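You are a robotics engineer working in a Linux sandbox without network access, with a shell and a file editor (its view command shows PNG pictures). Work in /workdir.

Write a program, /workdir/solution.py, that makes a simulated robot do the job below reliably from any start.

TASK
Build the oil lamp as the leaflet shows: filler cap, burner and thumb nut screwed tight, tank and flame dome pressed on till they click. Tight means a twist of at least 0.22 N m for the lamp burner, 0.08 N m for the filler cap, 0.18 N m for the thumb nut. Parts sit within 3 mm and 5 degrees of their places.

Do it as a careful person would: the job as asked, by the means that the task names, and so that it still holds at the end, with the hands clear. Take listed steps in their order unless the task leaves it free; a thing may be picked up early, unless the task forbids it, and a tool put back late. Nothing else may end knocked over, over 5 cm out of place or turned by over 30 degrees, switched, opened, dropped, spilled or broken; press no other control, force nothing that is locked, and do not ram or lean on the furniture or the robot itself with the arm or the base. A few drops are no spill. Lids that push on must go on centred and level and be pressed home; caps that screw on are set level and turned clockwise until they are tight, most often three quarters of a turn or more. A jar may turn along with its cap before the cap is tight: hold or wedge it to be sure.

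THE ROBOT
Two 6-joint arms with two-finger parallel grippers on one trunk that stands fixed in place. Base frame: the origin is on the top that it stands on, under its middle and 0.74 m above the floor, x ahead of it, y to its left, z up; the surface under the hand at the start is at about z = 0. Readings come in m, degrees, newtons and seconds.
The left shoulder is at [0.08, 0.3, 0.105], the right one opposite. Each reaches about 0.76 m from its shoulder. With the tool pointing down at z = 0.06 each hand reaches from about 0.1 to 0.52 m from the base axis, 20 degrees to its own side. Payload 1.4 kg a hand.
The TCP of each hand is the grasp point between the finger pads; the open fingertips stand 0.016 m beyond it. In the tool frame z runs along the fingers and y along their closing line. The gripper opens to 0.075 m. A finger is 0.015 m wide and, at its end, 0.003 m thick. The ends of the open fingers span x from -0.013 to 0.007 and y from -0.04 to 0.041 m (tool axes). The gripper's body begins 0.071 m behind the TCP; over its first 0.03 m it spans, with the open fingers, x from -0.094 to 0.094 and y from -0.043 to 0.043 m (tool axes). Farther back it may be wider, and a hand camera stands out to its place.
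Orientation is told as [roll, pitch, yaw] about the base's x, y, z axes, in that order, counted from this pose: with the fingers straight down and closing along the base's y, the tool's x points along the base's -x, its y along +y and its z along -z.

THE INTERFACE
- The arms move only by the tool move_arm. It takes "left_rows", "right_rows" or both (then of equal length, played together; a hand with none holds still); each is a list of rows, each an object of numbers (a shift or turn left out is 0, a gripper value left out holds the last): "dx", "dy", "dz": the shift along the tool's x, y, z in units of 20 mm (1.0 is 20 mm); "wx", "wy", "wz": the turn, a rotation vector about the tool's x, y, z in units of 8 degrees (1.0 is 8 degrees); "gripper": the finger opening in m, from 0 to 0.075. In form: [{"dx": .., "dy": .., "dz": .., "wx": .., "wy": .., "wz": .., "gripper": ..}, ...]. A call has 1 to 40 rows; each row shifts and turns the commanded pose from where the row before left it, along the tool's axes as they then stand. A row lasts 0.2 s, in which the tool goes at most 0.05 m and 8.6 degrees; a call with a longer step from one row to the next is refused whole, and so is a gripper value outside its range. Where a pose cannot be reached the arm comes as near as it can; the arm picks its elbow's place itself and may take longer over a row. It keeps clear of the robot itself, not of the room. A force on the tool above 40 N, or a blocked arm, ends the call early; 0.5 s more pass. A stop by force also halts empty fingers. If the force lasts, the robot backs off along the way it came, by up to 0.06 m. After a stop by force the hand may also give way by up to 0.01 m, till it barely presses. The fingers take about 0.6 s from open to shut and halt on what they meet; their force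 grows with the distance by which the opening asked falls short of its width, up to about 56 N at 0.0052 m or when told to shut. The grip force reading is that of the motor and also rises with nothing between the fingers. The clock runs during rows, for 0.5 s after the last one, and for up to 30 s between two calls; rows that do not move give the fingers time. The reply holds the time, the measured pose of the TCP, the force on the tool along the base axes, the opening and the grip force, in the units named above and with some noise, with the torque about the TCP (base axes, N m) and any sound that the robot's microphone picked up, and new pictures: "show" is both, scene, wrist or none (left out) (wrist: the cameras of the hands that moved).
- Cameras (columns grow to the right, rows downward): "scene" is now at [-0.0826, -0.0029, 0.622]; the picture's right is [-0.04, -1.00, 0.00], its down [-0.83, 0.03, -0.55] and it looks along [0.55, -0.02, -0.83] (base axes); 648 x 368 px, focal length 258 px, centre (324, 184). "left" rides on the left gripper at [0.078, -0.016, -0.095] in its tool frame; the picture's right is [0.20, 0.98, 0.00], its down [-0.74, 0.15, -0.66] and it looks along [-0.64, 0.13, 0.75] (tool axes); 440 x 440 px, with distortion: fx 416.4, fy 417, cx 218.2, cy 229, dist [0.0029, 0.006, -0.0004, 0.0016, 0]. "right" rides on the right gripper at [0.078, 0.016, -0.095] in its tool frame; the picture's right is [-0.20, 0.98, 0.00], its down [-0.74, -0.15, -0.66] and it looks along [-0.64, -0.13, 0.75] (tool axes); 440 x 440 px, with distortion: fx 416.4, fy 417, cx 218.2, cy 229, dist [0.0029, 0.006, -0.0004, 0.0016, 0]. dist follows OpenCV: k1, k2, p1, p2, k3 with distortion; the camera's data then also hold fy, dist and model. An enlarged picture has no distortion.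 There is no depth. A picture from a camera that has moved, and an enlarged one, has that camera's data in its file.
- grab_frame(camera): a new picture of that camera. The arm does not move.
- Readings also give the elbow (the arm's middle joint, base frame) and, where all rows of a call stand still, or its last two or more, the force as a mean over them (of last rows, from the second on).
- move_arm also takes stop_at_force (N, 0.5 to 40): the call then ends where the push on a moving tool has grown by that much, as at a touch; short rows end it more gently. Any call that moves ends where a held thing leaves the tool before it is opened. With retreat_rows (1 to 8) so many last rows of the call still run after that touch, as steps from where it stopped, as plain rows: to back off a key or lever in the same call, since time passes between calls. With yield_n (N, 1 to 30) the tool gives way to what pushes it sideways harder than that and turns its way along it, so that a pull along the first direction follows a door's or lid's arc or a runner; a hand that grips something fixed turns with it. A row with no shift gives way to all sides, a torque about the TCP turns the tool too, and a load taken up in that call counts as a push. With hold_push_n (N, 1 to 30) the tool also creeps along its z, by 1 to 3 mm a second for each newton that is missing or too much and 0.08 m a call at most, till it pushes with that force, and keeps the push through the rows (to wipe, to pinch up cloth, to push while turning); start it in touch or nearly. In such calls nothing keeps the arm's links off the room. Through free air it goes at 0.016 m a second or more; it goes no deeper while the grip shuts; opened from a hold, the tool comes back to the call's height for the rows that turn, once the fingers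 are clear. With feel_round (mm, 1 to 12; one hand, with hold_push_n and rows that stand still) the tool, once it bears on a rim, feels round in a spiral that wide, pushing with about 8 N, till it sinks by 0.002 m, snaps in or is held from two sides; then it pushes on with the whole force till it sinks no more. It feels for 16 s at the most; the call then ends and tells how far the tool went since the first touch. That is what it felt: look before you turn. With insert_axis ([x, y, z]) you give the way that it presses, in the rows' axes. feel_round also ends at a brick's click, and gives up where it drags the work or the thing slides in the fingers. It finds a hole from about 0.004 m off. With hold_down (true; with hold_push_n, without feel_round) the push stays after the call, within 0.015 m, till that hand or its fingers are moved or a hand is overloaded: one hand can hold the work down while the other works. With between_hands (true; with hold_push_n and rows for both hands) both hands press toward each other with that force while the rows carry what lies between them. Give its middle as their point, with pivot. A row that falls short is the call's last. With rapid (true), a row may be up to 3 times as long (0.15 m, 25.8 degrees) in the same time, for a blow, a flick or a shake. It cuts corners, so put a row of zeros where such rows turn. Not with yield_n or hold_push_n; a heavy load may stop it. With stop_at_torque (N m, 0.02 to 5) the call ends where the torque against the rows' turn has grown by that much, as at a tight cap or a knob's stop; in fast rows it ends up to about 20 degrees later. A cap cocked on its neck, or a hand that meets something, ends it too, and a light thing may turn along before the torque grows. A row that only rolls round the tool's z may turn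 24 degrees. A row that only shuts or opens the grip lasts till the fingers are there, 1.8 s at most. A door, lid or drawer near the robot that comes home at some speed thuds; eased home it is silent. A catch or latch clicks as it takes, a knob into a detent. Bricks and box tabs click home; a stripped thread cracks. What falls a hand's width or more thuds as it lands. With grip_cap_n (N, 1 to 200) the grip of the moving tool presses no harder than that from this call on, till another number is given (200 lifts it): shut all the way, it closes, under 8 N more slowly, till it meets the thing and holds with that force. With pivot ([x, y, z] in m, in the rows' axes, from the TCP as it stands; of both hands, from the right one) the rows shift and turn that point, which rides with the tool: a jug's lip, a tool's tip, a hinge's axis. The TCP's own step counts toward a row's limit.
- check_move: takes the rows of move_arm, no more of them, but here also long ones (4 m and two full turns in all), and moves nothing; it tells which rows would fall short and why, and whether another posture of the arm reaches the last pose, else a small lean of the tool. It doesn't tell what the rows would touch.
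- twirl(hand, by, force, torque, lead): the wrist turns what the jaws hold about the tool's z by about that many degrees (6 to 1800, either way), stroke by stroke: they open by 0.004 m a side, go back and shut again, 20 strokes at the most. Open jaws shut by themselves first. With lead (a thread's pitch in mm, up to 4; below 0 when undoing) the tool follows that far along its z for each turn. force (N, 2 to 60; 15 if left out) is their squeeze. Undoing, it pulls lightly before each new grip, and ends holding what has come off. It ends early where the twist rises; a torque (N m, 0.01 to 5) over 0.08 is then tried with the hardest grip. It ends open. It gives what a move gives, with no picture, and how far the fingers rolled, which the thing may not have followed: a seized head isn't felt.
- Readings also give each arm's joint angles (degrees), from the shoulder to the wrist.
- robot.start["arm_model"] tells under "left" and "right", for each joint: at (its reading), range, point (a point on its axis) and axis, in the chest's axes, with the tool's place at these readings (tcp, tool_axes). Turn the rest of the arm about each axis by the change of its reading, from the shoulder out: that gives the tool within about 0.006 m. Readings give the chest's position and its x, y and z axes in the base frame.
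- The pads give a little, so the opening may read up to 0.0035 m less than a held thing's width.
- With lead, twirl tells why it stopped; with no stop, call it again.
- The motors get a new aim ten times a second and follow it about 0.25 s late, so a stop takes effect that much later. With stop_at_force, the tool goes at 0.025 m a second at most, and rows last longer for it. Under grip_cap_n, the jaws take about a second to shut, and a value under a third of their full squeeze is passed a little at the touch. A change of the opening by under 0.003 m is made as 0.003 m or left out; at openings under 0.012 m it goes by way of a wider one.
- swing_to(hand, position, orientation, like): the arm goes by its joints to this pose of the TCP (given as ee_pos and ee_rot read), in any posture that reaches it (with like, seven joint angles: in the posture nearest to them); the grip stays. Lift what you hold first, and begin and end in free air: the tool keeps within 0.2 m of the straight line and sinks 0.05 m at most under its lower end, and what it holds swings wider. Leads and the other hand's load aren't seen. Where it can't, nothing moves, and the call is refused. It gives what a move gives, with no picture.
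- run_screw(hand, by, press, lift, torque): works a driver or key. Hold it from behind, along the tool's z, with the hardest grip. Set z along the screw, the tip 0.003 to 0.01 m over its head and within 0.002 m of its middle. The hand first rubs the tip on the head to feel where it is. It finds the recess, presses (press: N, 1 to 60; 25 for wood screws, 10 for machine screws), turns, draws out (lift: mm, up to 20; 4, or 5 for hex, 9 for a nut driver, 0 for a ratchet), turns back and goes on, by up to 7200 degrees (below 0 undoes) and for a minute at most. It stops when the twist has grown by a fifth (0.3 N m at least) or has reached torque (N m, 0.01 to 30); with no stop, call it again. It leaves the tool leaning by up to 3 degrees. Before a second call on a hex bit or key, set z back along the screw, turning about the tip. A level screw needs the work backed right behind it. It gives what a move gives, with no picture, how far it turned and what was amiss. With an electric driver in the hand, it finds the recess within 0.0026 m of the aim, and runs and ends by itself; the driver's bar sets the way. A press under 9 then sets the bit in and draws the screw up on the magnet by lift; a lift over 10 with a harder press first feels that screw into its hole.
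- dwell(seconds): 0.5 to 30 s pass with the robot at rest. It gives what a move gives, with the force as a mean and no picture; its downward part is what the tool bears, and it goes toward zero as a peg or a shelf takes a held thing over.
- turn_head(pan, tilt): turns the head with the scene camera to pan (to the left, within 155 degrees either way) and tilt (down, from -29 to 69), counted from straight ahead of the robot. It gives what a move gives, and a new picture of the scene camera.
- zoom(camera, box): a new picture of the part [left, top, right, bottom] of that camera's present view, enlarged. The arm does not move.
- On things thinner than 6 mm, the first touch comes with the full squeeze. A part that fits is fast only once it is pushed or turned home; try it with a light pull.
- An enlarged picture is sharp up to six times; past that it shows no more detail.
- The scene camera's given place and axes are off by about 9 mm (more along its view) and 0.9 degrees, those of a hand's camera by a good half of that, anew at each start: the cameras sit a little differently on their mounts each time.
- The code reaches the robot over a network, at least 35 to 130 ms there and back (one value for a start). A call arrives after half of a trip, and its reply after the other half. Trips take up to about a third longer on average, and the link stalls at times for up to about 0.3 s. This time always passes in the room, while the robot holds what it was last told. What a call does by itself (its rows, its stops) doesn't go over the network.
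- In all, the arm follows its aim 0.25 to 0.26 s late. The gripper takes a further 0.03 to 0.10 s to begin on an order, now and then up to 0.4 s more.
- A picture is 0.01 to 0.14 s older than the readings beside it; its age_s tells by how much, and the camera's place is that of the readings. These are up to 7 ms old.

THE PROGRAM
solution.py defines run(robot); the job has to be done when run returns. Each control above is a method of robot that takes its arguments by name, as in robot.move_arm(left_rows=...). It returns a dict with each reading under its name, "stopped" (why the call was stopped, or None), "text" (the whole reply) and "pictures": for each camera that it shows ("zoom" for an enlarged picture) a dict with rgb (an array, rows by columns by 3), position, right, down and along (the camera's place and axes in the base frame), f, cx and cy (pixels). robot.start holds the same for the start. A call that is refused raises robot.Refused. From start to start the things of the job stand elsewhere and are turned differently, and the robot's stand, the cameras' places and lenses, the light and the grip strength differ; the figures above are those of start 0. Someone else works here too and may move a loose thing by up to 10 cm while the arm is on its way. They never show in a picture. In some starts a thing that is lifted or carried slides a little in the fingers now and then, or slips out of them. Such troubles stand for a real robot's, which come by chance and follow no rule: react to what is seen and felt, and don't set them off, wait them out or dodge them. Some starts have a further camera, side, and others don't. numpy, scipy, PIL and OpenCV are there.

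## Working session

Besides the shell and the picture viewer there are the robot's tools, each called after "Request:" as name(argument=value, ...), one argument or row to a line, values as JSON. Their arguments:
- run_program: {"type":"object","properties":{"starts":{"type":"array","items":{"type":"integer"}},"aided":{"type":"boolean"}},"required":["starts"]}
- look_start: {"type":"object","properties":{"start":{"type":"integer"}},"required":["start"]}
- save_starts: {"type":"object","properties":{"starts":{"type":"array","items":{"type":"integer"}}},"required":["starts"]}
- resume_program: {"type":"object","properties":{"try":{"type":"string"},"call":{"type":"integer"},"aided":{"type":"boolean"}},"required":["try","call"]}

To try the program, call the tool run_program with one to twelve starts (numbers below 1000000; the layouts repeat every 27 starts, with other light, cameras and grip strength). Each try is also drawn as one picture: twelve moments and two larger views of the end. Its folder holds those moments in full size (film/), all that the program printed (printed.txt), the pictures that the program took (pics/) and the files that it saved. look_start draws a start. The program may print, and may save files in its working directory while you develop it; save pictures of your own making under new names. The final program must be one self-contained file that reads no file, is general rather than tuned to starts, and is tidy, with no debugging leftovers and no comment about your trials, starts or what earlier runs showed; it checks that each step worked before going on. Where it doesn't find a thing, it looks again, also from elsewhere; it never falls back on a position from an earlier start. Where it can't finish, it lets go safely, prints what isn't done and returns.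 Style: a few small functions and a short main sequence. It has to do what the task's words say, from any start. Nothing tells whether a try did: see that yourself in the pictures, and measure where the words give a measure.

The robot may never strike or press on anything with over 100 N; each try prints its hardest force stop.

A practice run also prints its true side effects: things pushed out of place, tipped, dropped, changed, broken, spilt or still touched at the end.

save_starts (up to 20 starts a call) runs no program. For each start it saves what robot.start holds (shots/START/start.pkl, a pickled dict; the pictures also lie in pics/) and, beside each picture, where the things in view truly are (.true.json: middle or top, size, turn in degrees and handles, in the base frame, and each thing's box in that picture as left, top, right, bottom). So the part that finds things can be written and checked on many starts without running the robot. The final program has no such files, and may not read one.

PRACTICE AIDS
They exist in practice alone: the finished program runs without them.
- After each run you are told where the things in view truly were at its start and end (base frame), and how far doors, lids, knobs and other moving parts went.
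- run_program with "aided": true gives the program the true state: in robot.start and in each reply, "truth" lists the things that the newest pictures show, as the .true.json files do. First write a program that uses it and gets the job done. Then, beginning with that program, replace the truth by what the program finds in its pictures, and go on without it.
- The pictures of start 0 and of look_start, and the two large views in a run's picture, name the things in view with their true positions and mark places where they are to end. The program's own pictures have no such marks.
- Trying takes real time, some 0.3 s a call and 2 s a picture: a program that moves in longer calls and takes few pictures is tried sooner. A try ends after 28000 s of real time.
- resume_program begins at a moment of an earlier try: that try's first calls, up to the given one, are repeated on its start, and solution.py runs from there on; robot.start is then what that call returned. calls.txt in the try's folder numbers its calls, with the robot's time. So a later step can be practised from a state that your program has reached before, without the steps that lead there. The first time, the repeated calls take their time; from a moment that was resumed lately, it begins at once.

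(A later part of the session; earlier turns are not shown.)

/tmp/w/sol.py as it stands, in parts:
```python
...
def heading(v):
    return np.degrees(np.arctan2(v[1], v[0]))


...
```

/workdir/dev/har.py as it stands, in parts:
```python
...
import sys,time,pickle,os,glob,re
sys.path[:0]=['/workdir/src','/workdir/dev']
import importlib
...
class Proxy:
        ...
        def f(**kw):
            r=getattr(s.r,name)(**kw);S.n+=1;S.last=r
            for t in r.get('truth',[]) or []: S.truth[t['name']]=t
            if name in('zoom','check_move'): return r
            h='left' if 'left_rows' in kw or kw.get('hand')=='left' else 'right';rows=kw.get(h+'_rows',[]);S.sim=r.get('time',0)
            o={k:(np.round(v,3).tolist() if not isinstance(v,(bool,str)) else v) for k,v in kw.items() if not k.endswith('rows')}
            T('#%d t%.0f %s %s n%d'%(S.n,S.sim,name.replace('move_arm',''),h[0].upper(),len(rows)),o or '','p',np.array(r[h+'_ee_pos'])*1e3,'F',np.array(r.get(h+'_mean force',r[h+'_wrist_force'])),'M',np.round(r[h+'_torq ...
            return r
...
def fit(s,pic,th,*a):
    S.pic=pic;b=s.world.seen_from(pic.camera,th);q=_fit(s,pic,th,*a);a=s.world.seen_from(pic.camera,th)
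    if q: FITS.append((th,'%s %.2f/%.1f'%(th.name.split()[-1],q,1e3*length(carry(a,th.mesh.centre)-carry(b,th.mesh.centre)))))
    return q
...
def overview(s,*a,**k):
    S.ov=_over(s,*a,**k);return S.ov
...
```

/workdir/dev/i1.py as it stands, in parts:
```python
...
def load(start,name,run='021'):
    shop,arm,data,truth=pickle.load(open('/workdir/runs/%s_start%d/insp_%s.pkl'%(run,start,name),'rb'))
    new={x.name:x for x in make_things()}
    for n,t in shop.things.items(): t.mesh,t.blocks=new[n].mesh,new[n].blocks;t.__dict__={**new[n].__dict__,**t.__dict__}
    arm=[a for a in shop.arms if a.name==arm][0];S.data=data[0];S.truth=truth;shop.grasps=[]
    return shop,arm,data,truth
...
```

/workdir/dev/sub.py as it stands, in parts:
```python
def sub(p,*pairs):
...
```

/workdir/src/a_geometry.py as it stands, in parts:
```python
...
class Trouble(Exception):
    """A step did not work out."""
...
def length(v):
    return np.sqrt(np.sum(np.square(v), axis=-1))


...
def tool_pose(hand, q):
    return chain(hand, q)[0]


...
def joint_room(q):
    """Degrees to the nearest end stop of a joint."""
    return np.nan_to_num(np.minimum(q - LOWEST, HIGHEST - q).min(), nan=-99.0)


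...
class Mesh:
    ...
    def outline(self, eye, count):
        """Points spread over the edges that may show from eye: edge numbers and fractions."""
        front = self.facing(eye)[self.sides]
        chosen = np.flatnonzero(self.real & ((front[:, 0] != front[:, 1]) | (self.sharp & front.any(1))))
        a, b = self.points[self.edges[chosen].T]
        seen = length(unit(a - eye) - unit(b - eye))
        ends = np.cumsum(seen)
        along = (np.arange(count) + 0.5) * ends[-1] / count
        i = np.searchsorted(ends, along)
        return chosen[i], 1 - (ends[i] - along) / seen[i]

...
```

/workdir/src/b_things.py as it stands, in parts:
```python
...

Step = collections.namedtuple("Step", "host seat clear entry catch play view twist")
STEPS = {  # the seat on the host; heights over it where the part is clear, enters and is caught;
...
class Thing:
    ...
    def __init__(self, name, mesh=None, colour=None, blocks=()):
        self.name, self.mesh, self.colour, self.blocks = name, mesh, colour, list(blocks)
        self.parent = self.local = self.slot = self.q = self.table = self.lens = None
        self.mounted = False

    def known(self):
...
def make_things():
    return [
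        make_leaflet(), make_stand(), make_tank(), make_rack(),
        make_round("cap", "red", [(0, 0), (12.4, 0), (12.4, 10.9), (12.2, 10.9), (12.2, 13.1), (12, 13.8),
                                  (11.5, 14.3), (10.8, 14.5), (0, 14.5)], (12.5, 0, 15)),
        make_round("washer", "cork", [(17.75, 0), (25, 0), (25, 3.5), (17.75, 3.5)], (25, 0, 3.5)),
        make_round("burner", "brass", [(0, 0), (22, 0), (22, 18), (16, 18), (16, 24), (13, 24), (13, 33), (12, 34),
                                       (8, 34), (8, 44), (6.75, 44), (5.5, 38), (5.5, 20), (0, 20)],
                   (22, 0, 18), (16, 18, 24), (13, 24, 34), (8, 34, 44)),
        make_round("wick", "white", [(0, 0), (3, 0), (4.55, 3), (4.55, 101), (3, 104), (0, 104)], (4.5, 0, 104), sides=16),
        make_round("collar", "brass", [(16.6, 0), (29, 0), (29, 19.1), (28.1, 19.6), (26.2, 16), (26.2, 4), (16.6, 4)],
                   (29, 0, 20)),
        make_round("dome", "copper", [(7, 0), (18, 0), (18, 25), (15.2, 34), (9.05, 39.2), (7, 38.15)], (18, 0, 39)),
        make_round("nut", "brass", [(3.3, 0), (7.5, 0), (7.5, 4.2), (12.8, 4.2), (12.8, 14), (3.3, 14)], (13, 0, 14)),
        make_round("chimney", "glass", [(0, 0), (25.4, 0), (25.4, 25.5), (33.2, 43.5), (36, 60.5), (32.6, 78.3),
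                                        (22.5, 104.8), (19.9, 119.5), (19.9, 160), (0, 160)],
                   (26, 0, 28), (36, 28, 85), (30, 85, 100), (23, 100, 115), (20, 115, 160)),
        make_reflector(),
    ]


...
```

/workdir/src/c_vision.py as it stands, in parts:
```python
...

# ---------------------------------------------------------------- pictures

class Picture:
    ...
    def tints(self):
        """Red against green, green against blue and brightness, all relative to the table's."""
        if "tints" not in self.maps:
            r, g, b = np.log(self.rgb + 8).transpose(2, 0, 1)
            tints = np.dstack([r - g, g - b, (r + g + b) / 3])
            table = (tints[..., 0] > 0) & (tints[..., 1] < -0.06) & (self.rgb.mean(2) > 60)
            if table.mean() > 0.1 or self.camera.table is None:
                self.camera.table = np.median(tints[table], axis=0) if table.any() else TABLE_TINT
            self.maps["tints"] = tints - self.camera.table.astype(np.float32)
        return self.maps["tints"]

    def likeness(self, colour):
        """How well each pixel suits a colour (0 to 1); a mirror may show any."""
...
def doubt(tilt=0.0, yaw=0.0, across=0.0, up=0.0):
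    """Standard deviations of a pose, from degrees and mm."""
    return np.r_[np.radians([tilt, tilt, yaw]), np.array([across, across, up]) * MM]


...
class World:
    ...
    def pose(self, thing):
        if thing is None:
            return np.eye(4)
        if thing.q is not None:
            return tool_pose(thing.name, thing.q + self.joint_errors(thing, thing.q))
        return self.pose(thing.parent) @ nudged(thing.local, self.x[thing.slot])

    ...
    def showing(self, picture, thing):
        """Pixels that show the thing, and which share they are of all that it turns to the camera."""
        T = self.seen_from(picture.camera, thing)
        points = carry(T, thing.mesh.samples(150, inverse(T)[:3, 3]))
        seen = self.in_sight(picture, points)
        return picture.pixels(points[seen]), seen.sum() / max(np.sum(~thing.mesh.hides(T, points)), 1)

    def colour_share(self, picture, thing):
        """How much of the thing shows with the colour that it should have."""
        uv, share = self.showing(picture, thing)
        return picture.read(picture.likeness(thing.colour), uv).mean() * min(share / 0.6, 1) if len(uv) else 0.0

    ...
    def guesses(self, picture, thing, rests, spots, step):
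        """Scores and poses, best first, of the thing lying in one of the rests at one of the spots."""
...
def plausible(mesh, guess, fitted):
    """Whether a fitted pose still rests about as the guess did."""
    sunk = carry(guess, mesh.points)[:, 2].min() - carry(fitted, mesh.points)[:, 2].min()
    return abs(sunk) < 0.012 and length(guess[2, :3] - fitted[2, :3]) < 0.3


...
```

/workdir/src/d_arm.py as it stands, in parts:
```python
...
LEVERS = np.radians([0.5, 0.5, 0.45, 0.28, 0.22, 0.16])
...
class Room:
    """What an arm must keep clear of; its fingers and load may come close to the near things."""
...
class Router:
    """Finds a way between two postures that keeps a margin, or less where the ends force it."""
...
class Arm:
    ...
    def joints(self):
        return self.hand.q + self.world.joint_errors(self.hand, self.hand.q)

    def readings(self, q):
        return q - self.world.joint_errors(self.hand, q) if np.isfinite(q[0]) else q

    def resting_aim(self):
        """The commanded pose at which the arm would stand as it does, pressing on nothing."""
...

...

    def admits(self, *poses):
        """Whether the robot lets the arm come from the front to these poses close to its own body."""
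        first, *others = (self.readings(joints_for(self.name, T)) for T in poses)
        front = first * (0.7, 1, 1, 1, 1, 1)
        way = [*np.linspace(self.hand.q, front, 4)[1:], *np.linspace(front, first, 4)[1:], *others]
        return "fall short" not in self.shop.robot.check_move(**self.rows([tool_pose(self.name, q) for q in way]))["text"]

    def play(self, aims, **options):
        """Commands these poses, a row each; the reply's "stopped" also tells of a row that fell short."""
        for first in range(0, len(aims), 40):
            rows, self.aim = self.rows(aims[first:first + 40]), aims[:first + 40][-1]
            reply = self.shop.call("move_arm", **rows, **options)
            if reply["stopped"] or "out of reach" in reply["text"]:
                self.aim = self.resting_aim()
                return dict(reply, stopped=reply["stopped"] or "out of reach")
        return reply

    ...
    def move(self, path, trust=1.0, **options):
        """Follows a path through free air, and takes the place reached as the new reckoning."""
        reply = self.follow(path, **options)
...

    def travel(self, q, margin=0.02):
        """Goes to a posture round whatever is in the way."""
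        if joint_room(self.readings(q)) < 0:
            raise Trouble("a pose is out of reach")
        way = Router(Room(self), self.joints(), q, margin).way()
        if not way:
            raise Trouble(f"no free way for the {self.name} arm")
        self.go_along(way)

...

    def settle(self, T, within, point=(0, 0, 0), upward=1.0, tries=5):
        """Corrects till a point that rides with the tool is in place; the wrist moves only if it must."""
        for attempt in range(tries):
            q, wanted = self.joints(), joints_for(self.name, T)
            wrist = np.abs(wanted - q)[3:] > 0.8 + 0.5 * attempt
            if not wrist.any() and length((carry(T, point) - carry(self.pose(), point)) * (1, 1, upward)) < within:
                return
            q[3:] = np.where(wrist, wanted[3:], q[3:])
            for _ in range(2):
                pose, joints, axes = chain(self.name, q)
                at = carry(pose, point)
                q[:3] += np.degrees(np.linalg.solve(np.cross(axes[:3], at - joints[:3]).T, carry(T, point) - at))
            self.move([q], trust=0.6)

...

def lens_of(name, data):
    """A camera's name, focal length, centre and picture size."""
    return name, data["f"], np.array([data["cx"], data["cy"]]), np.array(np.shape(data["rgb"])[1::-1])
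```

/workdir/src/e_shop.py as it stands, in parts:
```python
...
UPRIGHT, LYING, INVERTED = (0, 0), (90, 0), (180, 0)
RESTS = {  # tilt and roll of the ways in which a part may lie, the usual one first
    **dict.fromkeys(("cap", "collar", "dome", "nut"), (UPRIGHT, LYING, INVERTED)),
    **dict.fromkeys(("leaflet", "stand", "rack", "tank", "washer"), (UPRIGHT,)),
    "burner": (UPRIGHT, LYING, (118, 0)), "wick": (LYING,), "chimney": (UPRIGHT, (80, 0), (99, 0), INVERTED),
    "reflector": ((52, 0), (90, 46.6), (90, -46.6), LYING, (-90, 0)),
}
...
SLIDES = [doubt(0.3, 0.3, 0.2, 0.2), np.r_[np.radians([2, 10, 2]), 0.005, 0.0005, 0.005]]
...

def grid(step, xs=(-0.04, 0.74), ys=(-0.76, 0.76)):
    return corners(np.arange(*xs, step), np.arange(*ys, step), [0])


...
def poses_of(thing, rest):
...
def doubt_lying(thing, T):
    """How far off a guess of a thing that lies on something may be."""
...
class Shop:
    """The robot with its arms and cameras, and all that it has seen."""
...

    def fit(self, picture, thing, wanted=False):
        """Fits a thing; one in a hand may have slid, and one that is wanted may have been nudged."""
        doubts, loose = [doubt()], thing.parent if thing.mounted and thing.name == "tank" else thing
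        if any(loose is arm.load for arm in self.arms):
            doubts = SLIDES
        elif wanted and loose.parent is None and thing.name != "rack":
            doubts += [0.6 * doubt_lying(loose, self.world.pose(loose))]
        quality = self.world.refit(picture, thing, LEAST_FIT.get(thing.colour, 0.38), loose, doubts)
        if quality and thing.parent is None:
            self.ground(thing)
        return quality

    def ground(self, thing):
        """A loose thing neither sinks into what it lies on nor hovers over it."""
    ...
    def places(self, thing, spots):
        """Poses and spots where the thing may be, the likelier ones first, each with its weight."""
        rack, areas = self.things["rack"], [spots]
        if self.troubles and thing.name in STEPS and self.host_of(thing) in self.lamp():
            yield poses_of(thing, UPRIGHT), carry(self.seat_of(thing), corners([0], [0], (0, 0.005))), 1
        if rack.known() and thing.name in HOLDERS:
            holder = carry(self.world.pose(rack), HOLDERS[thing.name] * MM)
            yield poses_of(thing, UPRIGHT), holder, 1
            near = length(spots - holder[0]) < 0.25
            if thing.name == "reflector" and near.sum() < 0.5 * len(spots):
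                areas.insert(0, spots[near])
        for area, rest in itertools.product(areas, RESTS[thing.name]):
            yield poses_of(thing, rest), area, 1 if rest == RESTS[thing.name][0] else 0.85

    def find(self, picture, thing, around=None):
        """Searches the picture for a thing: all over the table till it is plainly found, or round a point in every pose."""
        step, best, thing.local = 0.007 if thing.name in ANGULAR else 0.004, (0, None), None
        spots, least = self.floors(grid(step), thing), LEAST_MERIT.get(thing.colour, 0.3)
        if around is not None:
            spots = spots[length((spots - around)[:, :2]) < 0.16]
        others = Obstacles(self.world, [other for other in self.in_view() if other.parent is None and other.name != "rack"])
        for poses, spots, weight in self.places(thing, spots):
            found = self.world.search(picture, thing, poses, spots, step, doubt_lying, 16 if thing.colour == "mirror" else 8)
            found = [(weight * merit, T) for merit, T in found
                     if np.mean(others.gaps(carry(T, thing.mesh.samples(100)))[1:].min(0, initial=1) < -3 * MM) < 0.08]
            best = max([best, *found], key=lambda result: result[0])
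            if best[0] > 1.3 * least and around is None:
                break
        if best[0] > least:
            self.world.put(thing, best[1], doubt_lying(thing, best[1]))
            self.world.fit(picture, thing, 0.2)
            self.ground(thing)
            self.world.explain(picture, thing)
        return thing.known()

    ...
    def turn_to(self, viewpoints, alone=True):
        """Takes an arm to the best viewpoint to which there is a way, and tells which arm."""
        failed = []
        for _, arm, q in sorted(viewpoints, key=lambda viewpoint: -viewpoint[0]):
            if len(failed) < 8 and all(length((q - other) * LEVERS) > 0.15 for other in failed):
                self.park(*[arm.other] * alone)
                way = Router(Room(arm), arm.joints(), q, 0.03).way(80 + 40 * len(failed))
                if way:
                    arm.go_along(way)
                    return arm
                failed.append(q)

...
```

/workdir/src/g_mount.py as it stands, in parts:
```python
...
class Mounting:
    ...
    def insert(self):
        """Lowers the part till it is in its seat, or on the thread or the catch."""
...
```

```bash
cd /workdir; ls runs/028_start17 | head -30; cut -c1-220 runs/028_start17/trace.txt | grep -v '^#' | head -30; grep -n 'leant\|force on\|F \[.*[3-9][0-9]\.' runs/028_start16/trace.txt | cut -c1-260 | head -12
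```

```text
calls.txt
film
film.png
pics
printed.txt
review026.pkl
review029.pkl
review031.pkl
review034.pkl
review037.pkl
review040.pkl
review043.pkl
review045.pkl
review049.pkl
review052.pkl
review055.pkl
review058.pkl
review061.pkl
review065.pkl
review069.pkl
review072.pkl
solution.py
trace.txt
v002.jpg
v004.jpg
v007.jpg
v009.jpg
v023_survey.jpg
v026.jpg
v026_review.jpg
  #2 look L: fingers 0.74/7.7 
  #4 look L: fingers 0.73/0.4 
  #7 look R: fingers 0.89/3.5 
  #9 look R: fingers 0.80/1.8 
  #23 bearings scene False 
  find leaflet False 11.8s
  find stand True 9.6s
  find chimney False 46.1s
  survey leaflet ?; stand [297,-193,106]; tank [80,-88,33]; rack [205,86,49]; cap [441,-517,7]; washer [260,34,17]; burner [497,-208,22]; wick [208,82,60]; collar [679,-371,10]; dome [239,-405,20]; nut [442,-256,7]; chim
  #26 bearings left camera True stand 0.66/0.5, tank 0.78/0.1, washer 0.76/0.1, wick 0.54/0.4, reflector 0.71/0.4
  find leaflet False 1.3s
  find chimney False 9.5s
  #26 review gone [] leaflet ?; chimney ?
  #29 bearings left camera False 
  find leaflet False 0.0s
  find chimney False 13.8s
  #29 review gone [] leaflet ?; chimney ?
  #31 bearings left camera False rack 0.39/6.8, wick 0.49/1.2
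  find leaflet False 0.3s
  find chimney False 8.4s
  #31 review gone [] leaflet ?; chimney ?
  #34 bearings left camera True rack 0.73/0.1, washer 0.71/0.1, reflector 0.71/0.1
  find leaflet False 1.4s
  find chimney False 5.8s
  #34 review gone [] leaflet ?; chimney ?
  #37 bearings left camera False 
  find leaflet False 0.0s
  find chimney False 2.2s
  #37 review gone [] leaflet ?; chimney ?
  #40 bearings left camera False 
3:#3 t2  L n1 {'grip_cap_n': 200} p [399.8 296.4 130.5] F [ 0.2  0.2 -0.2] M [0.01, 0.0, 0.0] g74.9/0 
5:#5 t5  L n10  p [399.1 295.2 304. ] F [ 1.  -0.2  1.3] M [0.01, 0.04, 0.01] g74.9/0 
8:#8 t8  R n1 {'grip_cap_n': 200} p [ 399.3 -295.9  130.6] F [-0.1  0.   0. ] M [0.01, -0.01, -0.03] g74.9/0 
10:#10 t11  R n10  p [ 399.6 -295.1  302.5] F [1.  0.1 1.3] M [0.02, 0.05, 0.0] g74.9/0 
11:#11 t14  L n12  p [337.9 302.4 517.3] F [-0.2 -0.6 -0.5] M [-0.01, 0.01, 0.02] g74.9/0 
12:#12 t17  R n12  p [ 337.6 -305.   518.3] F [-0.2  0.7 -0.5] M [0.05, 0.03, -0.03] g74.9/0 
13:#13 t18 turn_head R n0 {'pan': 0, 'tilt': 55} p [ 337.4 -305.   518.6] F [0.1 0.9 0.8] M [-0.02, 0.07, 0.0] g74.9/0 
19:#23 t44  L n20  p [364.9 160.5 264.5] F [-0.3 -0.3  0.3] M [-0.04, 0.0, 0.01] g74.9/0 
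20:#24 t47  L n11  p [318.7 116.  188.2] F [0.1 0.6 0.6] M [-0.04, -0.01, 0.0] g74.9/0 
24:#26 t54  L n8  p [342.6 272.4 196.2] F [ 0.9 -1.   1. ] M [-0.05, 0.01, 0.01] g74.9/0 
26:#28 t63  L n28  p [211.1 196.3 162.8] F [ 0.9 -0.4  0.9] M [0.03, -0.04, -0.05] g74.9/0 
27:#29 t66  L n13  p [230.9 157.1 197. ] F [ 1.  -0.3  0.6] M [0.04, -0.01, -0.04] g74.9/0 
```

Request:
save_starts(
  starts=[17],
)

```text
shots/17: start.pkl, pics/000_scene.true.json, pics/000_right.true.json, pics/000_left.true.json
```

View /workdir/runs/028_start17/v023_survey.jpg

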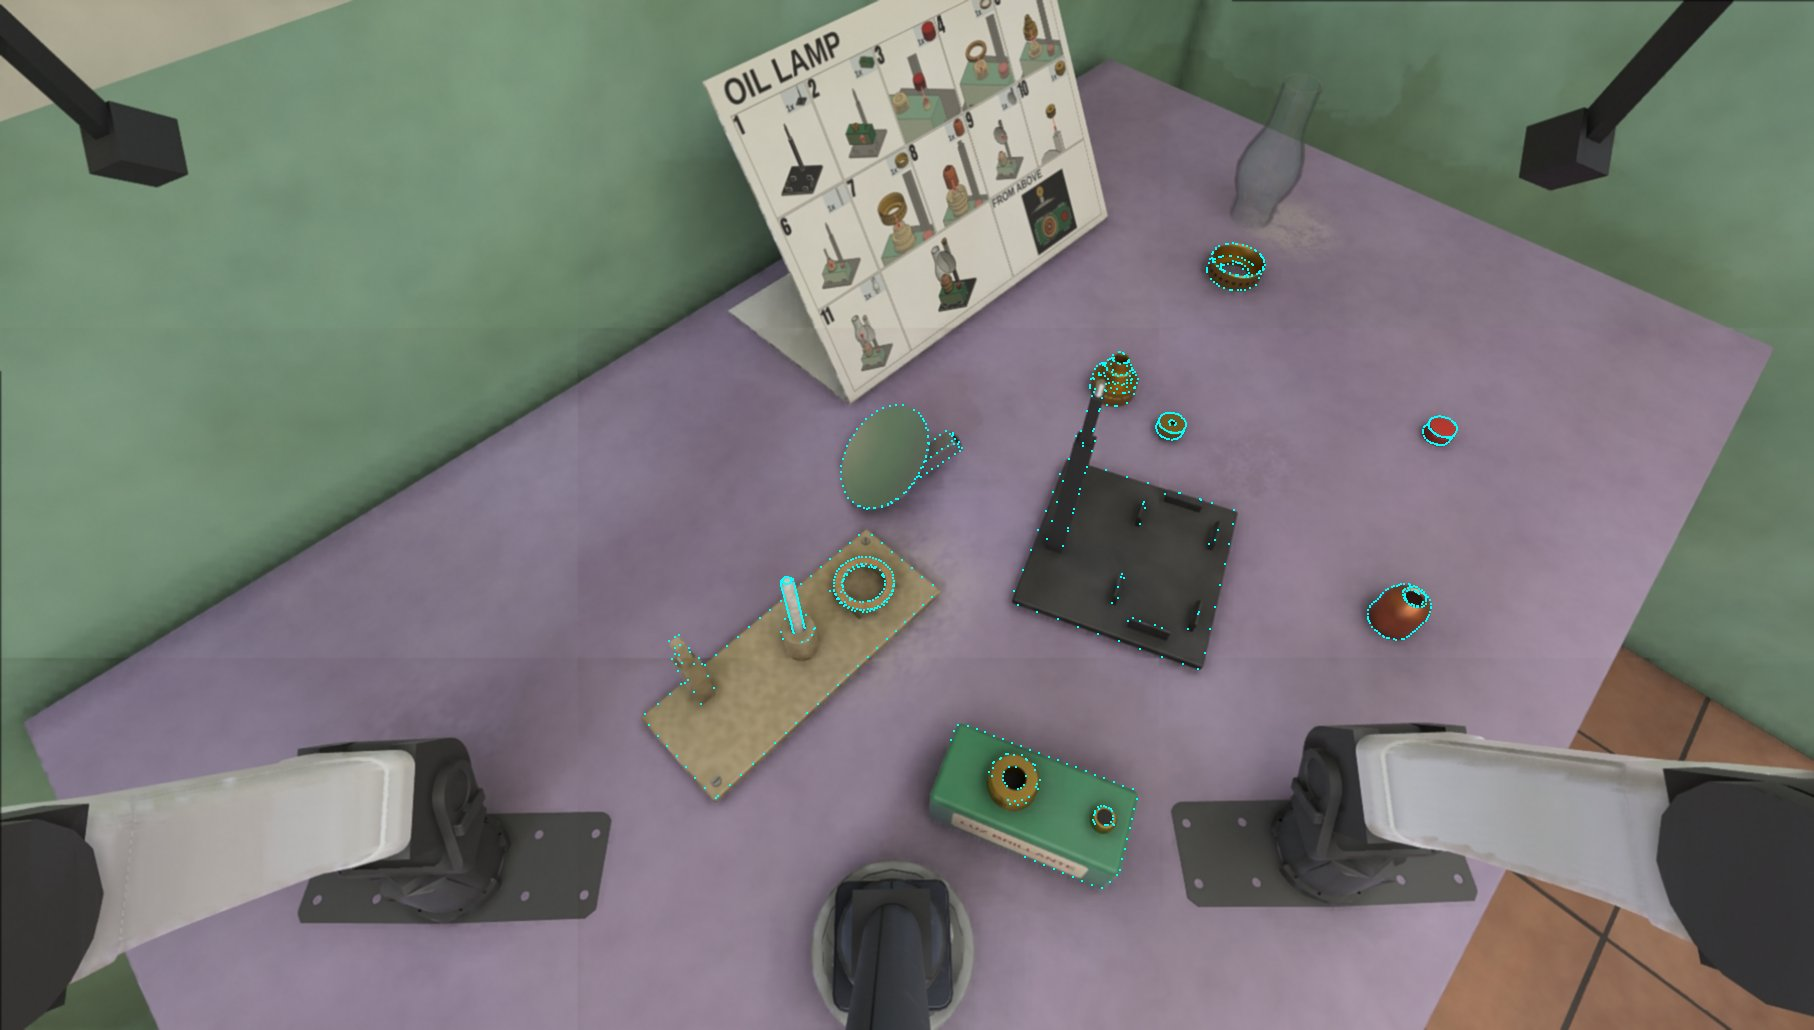

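```bash
cd /workdir; grep -i 'lean\(t\|ing\)' runs/028_start16/trace.txt runs/028_start16/calls.txt runs/028_start16/printed.txt | cut -c1-330 | head -8; grep -n '^> take\|^!!\|^== built\|^> lay' runs/028_start16/trace.txt | sed -n 1,40p | cut -c1-150
```

```text
runs/028_start16/trace.txt:#747 t916  R n4 {'stop_at_force': 15} p [  75.9 -166.3   28.2] F [0.7 0.1 1.1] M [-0.03, 0.02, 0.02] g47.2/0 the right forearm leant on something, up to 8 N | 
runs/028_start16/trace.txt:#748 t917  R n3  p [  75.  -167.2   27.8] F [6.3 1.3 9.8] M [-0.11, -0.24, 0.15] g47.2/0 the right forearm leant on something, up to 8 N | 
runs/028_start16/trace.txt:#749 t919  R n3  p [  74.2 -166.8   28.5] F [ 1.2 -3.6  4.7] M [-0.09, 0.02, 0.03] g47.2/0 the right forearm leant on something, up to 25 N | 
runs/028_start16/trace.txt:#750 t920  R n3  p [  73.1 -168.3   33.3] F [-0.8 -3.8  8.9] M [-0.15, 0.08, 0.02] g47.2/0 the right forearm leant on something, up to 39 N | hardest press of base, trunk or arm so far: 39 N | 
runs/028_start16/trace.txt:#751 t921  R n3  p [  73.8 -166.8   26.4] F [ 7.2  2.5 14.7] M [-0.23, -0.28, 0.28] g46.8/0 the right forearm leant on something, up to 39 N | hardest press of base, trunk or arm so far: 39 N | 
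runs/028_start16/trace.txt:#752 t922  R n3  p [  73.9 -166.9   25.7] F [ 2.1  0.7 11.2] M [-0.17, -0.02, 0.13] g47.2/0 the right forearm leant on something, up to 24 N | hardest press of base, trunk or arm so far: 39 N | 
runs/028_start16/trace.txt:#753 t924  R n1 {'grip_cap_n': 30} p [  74.5 -166.4   25.7] F [-0.6 -2.5  8.9] M [-0.17, 0.11, 0.05] g23.8/28 the right forearm leant on something, up to 35 N | hardest press of base, trunk or arm so far: 39 N | 
runs/028_start16/trace.txt:#754 t926  R n5  p [  77.2 -162.7   34.3] F [ 0.3 -0.3 -1.1] M [0.04, 0.0, 0.05] g23.8/27 the right forearm leant on something, up to 35 N | hardest press of base, trunk or arm so far: 39 N | 
52:> take chimney right w40 f0 t40 a0 (real 175s)
64:> lay_down right (real 185s)
80:> take burner right w44 f9 t10 a0 (real 209s)
96:> lay_down right (real 224s)
113:> take stand right w66 f1 t10 a0 (real 257s)
134:> take tank left w58 f0 t0 a0 (real 290s)
184:== built tank True t327 real 349 cpu 72
205:> take cap right w25 f2 t10 a0 (real 368s)
211:!! cap: the right arm was stopped: out of reach
244:> take cap right w25 f12 t145 a0 (real 420s)
250:!! cap: the right arm was stopped: out of reach
313:> take cap right w25 f0 t145 a0 (real 471s)
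315:!! cap: no free way for the right arm
372:> take cap right w25 f0 t145 a0 (real 516s)
374:!! cap: no free way for the right arm
456:> take cap left w25 f17 t30 a0 (real 565s)
464:!! cap: the cap is not where it was
497:> take cap right w25 f11 t10 a0 (real 612s)
503:!! cap: the right arm was stopped: out of reach
542:> take cap right w25 f12 t145 a0 (real 662s)
548:!! cap: the right arm was stopped: out of reach
590:> take cap right w25 f12 t145 a0 (real 709s)
596:!! cap: the right arm was stopped: out of reach
647:> take cap right w25 f23 t10 a0 (real 759s)
653:!! cap: the right arm was stopped: out of reach
707:> take cap right w25 f13 t145 a0 (real 811s)
713:!! cap: the right arm was stopped: out of reach
769:> take cap right w25 f10 t145 a0 (real 862s)
786:> lay_down right (real 880s)
816:> take cap left w25 f6 t115 a0 (real 914s)
821:!! cap: a pose is out of reach
844:> take cap left w25 f7 t70 a0 (real 955s)
1169:== built cap True t1383 real 1273 cpu 264
1174:> take washer left w50 f21 t20 a0 (real 1282s)
1222:== built washer True t1448 real 1337 cpu 279
1229:> take burner right w44 f2 t15 a0 (real 1349s)
1385:== built burner True t1704 real 1607 cpu 310
1391:> take wick left w9 f1 t30 a0 (real 1617s)
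1458:== built wick True t1792 real 1690 cpu 326
1465:> take collar right w58 f23 t20 a0 (real 1700s)
```

```bash
cd /workdir; ls runs/028_start17/pics | sed -n 1,40p | tr '\n' ' '; cat runs/028_start17/pics/$(ls runs/028_start17/pics | grep json | sed -n 8p) | head -c 600; echo; python3 -c "
import json
for t in json.load(open('shots/17/pics/000_scene.true.json')): print({k:v for k,v in t.items() if k in('name','centre','yaw','tilt','size')})" 2>&1 | cut -c1-200
```

```text
000_left.json 000_left.png 000_right.json 000_right.png 000_scene.json 000_scene.png 002_zoom.json 002_zoom.png 004_zoom.json 004_zoom.png 008_zoom.json 008_zoom.png 010_zoom.json 010_zoom.png 017_scene.json 017_scene.png 018_zoom.json 018_zoom.png 019_zoom.json 019_zoom.png 020_zoom.json 020_zoom.png 021_zoom.json 021_zoom.png 022_zoom.json 022_zoom.png 023_zoom.json 023_zoom.png 024_zoom.json 024_zoom.png 025_zoom.json 025_zoom.png 026_zoom.json 026_zoom.png 030_zoom.json 030_zoom.png 034_zoom.json 034_zoom.png 037_zoom.json 037_zoom.png {"position": [-0.0806, 0.0, 0.6241], "right": [0.0007, -1.0, 0.0], "down": [-0.8195, -0.0006, -0.5731], "along": [0.5731, 0.0004, -0.8195], "f": 293.2, "cx": 324.0, "cy": 184.0, "age_s": 0.044}
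Traceback (most recent call last):
  File "<string>", line 3, in <module>
    for t in json.load(open('shots/17/pics/000_scene.true.json')): print({k:v for k,v in t.items() if k in('name','centre','yaw','tilt','size')})
                                                                                         ^^^^^^^
AttributeError: 'str' object has no attribute 'items'
```

```bash
cd /workdir; cat > dev/replay.py <<'E'
"""the first head overview of a run, served again from its pictures"""
from har import *
import json
def load(f):
    d=json.load(open(f+'.json'));d['rgb']=np.array(Image.open(f+'.png').convert('RGB'));return d
def replay(run,k=0):
    files=sorted(f[:-4] for f in glob.glob('/workdir/runs/%s/pics/*.png'%run));files.sort(key=lambda f:int(f.split('/')[-1].split('_')[0]))
    i=[j for j,f in enumerate(files) if f.endswith('scene')][1+k];it=iter(files[i:])
    p=pickle.load(open('/workdir/shots/0/start.pkl','rb'))
    class R:
        start=p
        zoom=lambda **k:{'pictures':{'zoom':load(next(it))}}
    shop=Shop(R);shop.call=lambda *a,**k:{'pictures':{'scene':load(next(it))}}
    for a in shop.arms: a.hand.q=PARKED.copy()
    shop.park=lambda *a:None
    return shop
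E
cd /tmp/w; cat > t50.py <<'E'
import sys;sys.path.insert(0,'/workdir/dev')
from replay import *
shop=replay('028_start17');pic=shop.overview();w=shop.world;th=shop.things['leaflet']
spots=grid(0.007,(-.04,.9))
g=w.guesses(pic,th,poses_of(th,UPRIGHT),spots,0.007)
for s,X in g[:10]:
    w.put(th,X,doubt_lying(th,X));q=w.fit(pic,th,0.1);Y=w.pose(th);print('%.2f'%s,X[:2,3]*1e3,round(heading(X[:,0])),'q %.2f'%q,'col %.2f'%w.colour_share(pic,th),Y[:3,3]*1e3,round(heading(Y[:,0])),plausible(th.mesh,X,Y));th.local=None
    w.put(shop.head,shop.head.local,doubt(.9,.9,8,8))
t=pic.tints();print(pic.camera.table,np.round(t[180,790],2).tolist(),np.round(t[330,930],2).tolist(),np.round(t[340,790],2).tolist())
Image.fromarray((pic.likeness('white')*255).astype(np.uint8)[::2,::2]).save('o.png')
E
OMP_NUM_THREADS=1 python3 t50.py
```

```text
0.66 [618. -67.] 170 q 0.15 col 0.91 [619.1 -65.6  -2.1] 170 True
0.63 [597. -88.] 160 q 0.11 col 0.82 [597.6 -88.4  -1.8] 160 True
0.62 [730. -25.] -50 q 0.62 col 0.82 [736.8 -25.9  -4.6] -48 False
0.62 [618.  17.] -170 q 0.23 col 0.82 [618.   17.8  -1.7] -172 True
0.61 [639. -32.] 180 q 0.16 col 0.86 [641.2 -31.9  -1.4] 180 True
0.61 [576.  10.] 180 q 0.13 col 0.75 [576.6   9.2  -1.6] 179 True
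0.61 [ 611. -151.] 150 q 0.11 col 0.57 [ 611.  -150.2   -1.8] 150 True
0.59 [674. -88.] 170 q 0.15 col 0.85 [671.2 -85.7  -2.7] 169 True
0.58 [555. -25.] 170 q 0.12 col 0.81 [558.2 -26.1  -1.5] 169 True
0.58 [548. -60.] 160 q 0.12 col 0.74 [554.1 -66.8  -0.2] 161 True
[ 0.1 -0.1  4.9] [-0.09000000357627869, 0.18000000715255737, -0.8100000023841858] [-0.07000000029802322, 0.1899999976158142, 0.3199999928474426] [-0.10999999940395355, 0.1899999976158142, 0.019999999552965164]
```

```bash
cd /workdir; cat dev/sub.py; cat > /tmp/w/p29a.py <<'E'
import sys;sys.path.insert(0,'/workdir/dev')
from sub import sub
sub('a_geometry.py',
("""        ends = np.cumsum(seen)
        along = (np.arange(count) + 0.5) * ends[-1] / count
""","""        ends = np.cumsum(seen)
        along = (np.arange(count * bool(len(seen))) + 0.5) * seen.sum() / count
"""))
sub('b_things.py',
(("Step = collections","TABLE_TINT"),'''Step = collections.namedtuple("Step", "host seat clear entry catch play focus view twist")
STEPS = {  # the seat on the host; heights over it where the part is clear, enters and is caught; side play;
    # the height and the radius to be watched (all in mm); the twist that makes it tight (N m)
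    "tank": Step("stand", (0, -32, 10), 30, 14, 9, 1.0, 14, 130, 0),
    "cap": Step("tank", (46, 0, 50), 25, 10, 6.5, 0.8, 10, 45, 0.08),
    "washer": Step("tank", (-16, 0, 50), 30, 16, 2.5, 1.0, 16, 55, 0),
    "burner": Step("tank", (-16, 0, 53.5), 28, 12.5, 8, 0.8, 12, 55, 0.22),
    "wick": Step("burner", (0, 0, -49.7), 106, 94, 2.5, 1.0, 94, 45, 0),
    "collar": Step("burner", (0, 0, 18), 46, 6, 2, 0.45, 6, 60, 0),
    "dome": Step("burner", (0, 0, 24), 40, 10, 7, 0.6, 10, 50, 0),
    "reflector": Step("stand", (-16, 61, 151), 72, 60, 2.5, 0.6, 60, 90, 0),
    "nut": Step("stand", (-16, 61, 199), 26, 12, 9, 0.6, 0, 55, 0.18),
    "chimney": Step("collar", (0, 0, 4), 52, 16, 3, 1.0, 45, 95, 0),
}
'''),
("        self.mounted = False\n","        self.mounted = self.handled = False\n"),
("""[(0, 0), (12.4, 0), (12.4, 10.9), (12.2, 10.9), (12.2, 13.1), (12, 13.8),
                                  (11.5, 14.3), (10.8, 14.5), (0, 14.5)]""","""[(0, 11), (8, 11), (8, 0), (12.4, 0), (12.4, 10.9), (12.2, 10.9), (12.2, 13.1),
                                  (12, 13.8), (11.5, 14.3), (10.8, 14.5), (0, 14.5)]"""))
sub('c_vision.py',
("abs(sunk) < 0.012 and","abs(sunk) < 0.011 + 0.06 * mesh.radius and"))
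sub('d_arm.py',
(("    def admits(self","    def play("),'''    def admits(self, path):
        """Whether the robot, which keeps clear of its own body, lets the arm go through these true postures."""
        poses = [tool_pose(self.name, self.readings(q)) for q in path[::-(len(path) // 40 + 1)][::-1]]
        return "fall short" not in self.shop.robot.check_move(**self.rows(poses))["text"]

'''),
('''"""Commands these poses, a row each; the reply's "stopped" also tells of a row that fell short."""''',
 '''"""Commands these poses, a row each; the reply's "stopped" also tells of a row that fell short and of a link that leant."""'''),
('''            if reply["stopped"] or "out of reach" in reply["text"]:
                self.aim = self.resting_aim()
                return dict(reply, stopped=reply["stopped"] or "out of reach")
''','''            amiss = re.findall(r"out of reach|leant on something", reply["text"])
            if reply["stopped"] or amiss:
                self.aim = self.resting_aim()
                return dict(reply, stopped=reply["stopped"] or amiss[0])
'''),
(("    def travel(self","    def settle("),'''    def route(self, q, margin, attempts=400):
        """Postures on a way round whatever is between, wider where the robot asks for that; None if there is none."""
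        paths = []
        for more in (0, 0.015, 0.035):
            way = Router(Room(self), self.joints(), q, margin + more).way(attempts)
            if not way:
                break
            paths.append([posture for a, b in zip(way, way[1:]) for posture in eased(a, b, 0.025 if self.load else 0.04)])
            if self.admits(paths[-1]):
                return paths[-1]
        return paths[0] if paths else None

    def travel(self, q):
        if joint_room(self.readings(q)) < 0:
            raise Trouble("a pose is out of reach")
        path = self.route(q, 0.02)
        if not path:
            raise Trouble(f"no free way for the {self.name} arm")
        self.go_along(path)

    def go_along(self, path):
        """Follows a long path, with a fresh reckoning shortly before its end."""
        if len(path) > 14:
            self.move(path[:-6])
        self.move(path[-6 * (len(path) > 14):])

'''),
("self.move([q], trust=0.6)","self.move([q], trust=0.6, stop_at_force=20)"),
('''def lens_of(name''','''def eased(a, b, step):
    """Postures from a (left out) to b that begin and end slowly."""
    rows = int(length((b - a) * LEVERS) / step) + 2
    return [a + (b - a) * (1 - np.cos(np.pi * (i + 1) / rows)) / 2 for i in range(rows)]


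def lens_of(name'''))
sub('e_shop.py',
("(UPRIGHT, (80, 0), (99, 0), INVERTED),","(UPRIGHT, (80, 0), (99, 0)),"),
("xs=(-0.04, 0.74), ys=(-0.76, 0.76)","xs=(-0.04, 0.9), ys=(-0.8, 0.8)"),
(("    def fit(self, picture, thing, wanted","        quality = self.world.refit"),'''    def fit(self, picture, thing, wanted=False):
        """Fits a thing; one in a hand may have slid and a wanted one may have been nudged, if enough shows to tell."""
        loose = thing.parent if thing.mounted and thing.name == "tank" else thing
        holder = next((arm for arm in self.arms if arm.load is loose), None)
        if holder:
            doubts = SLIDES if thing.colour != "glass" or picture.camera is holder.camera else SLIDES[:1]
        elif wanted and loose.parent is None and thing.name != "rack":
            doubts = [doubt(), 0.6 * doubt_lying(loose, self.world.pose(loose))]
        else:
            doubts = [doubt()]
        if len(doubts) > 1 and self.world.showing(picture, thing)[1] < 0.25:
            doubts = doubts[:1]
'''),
("1 if rest == RESTS[thing.name][0] else 0.85","1 if rest == RESTS[thing.name][0] else 0.85 if unsteady else 0.6"),
("        rack, areas = self.things[\"rack\"], [spots]\n","        rack, areas, unsteady = self.things[\"rack\"], [spots], thing.handled or thing.name == \"reflector\"\n"),
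("16 if thing.colour == \"mirror\" else 8)","20 if thing.name in (\"leaflet\", \"reflector\") else 8)"),
("""                way = Router(Room(arm), arm.joints(), q, 0.03).way(80 + 40 * len(failed))
                if way:
                    arm.go_along(way)
""","""                path = arm.route(q, 0.03, 80 + 40 * len(failed))
                if path:
                    arm.go_along(path)
"""))
E
cd src; python3 /tmp/w/p29a.py
```

```text
def sub(p,*pairs):
    p='/workdir/src/'+p;s=open(p).read()
    for a,b in pairs:
        if isinstance(a,tuple):
            assert s.count(a[0])==1,(p,a[0],s.count(a[0]))
            i=s.index(a[0]);j=s.index(a[1],i+1) if a[1] else len(s);s=s[:i]+b+s[j:]
        else:
            assert s.count(a)==1,(p,a,s.count(a))
            s=s.replace(a,b)
    open(p,'w').write(s)
```

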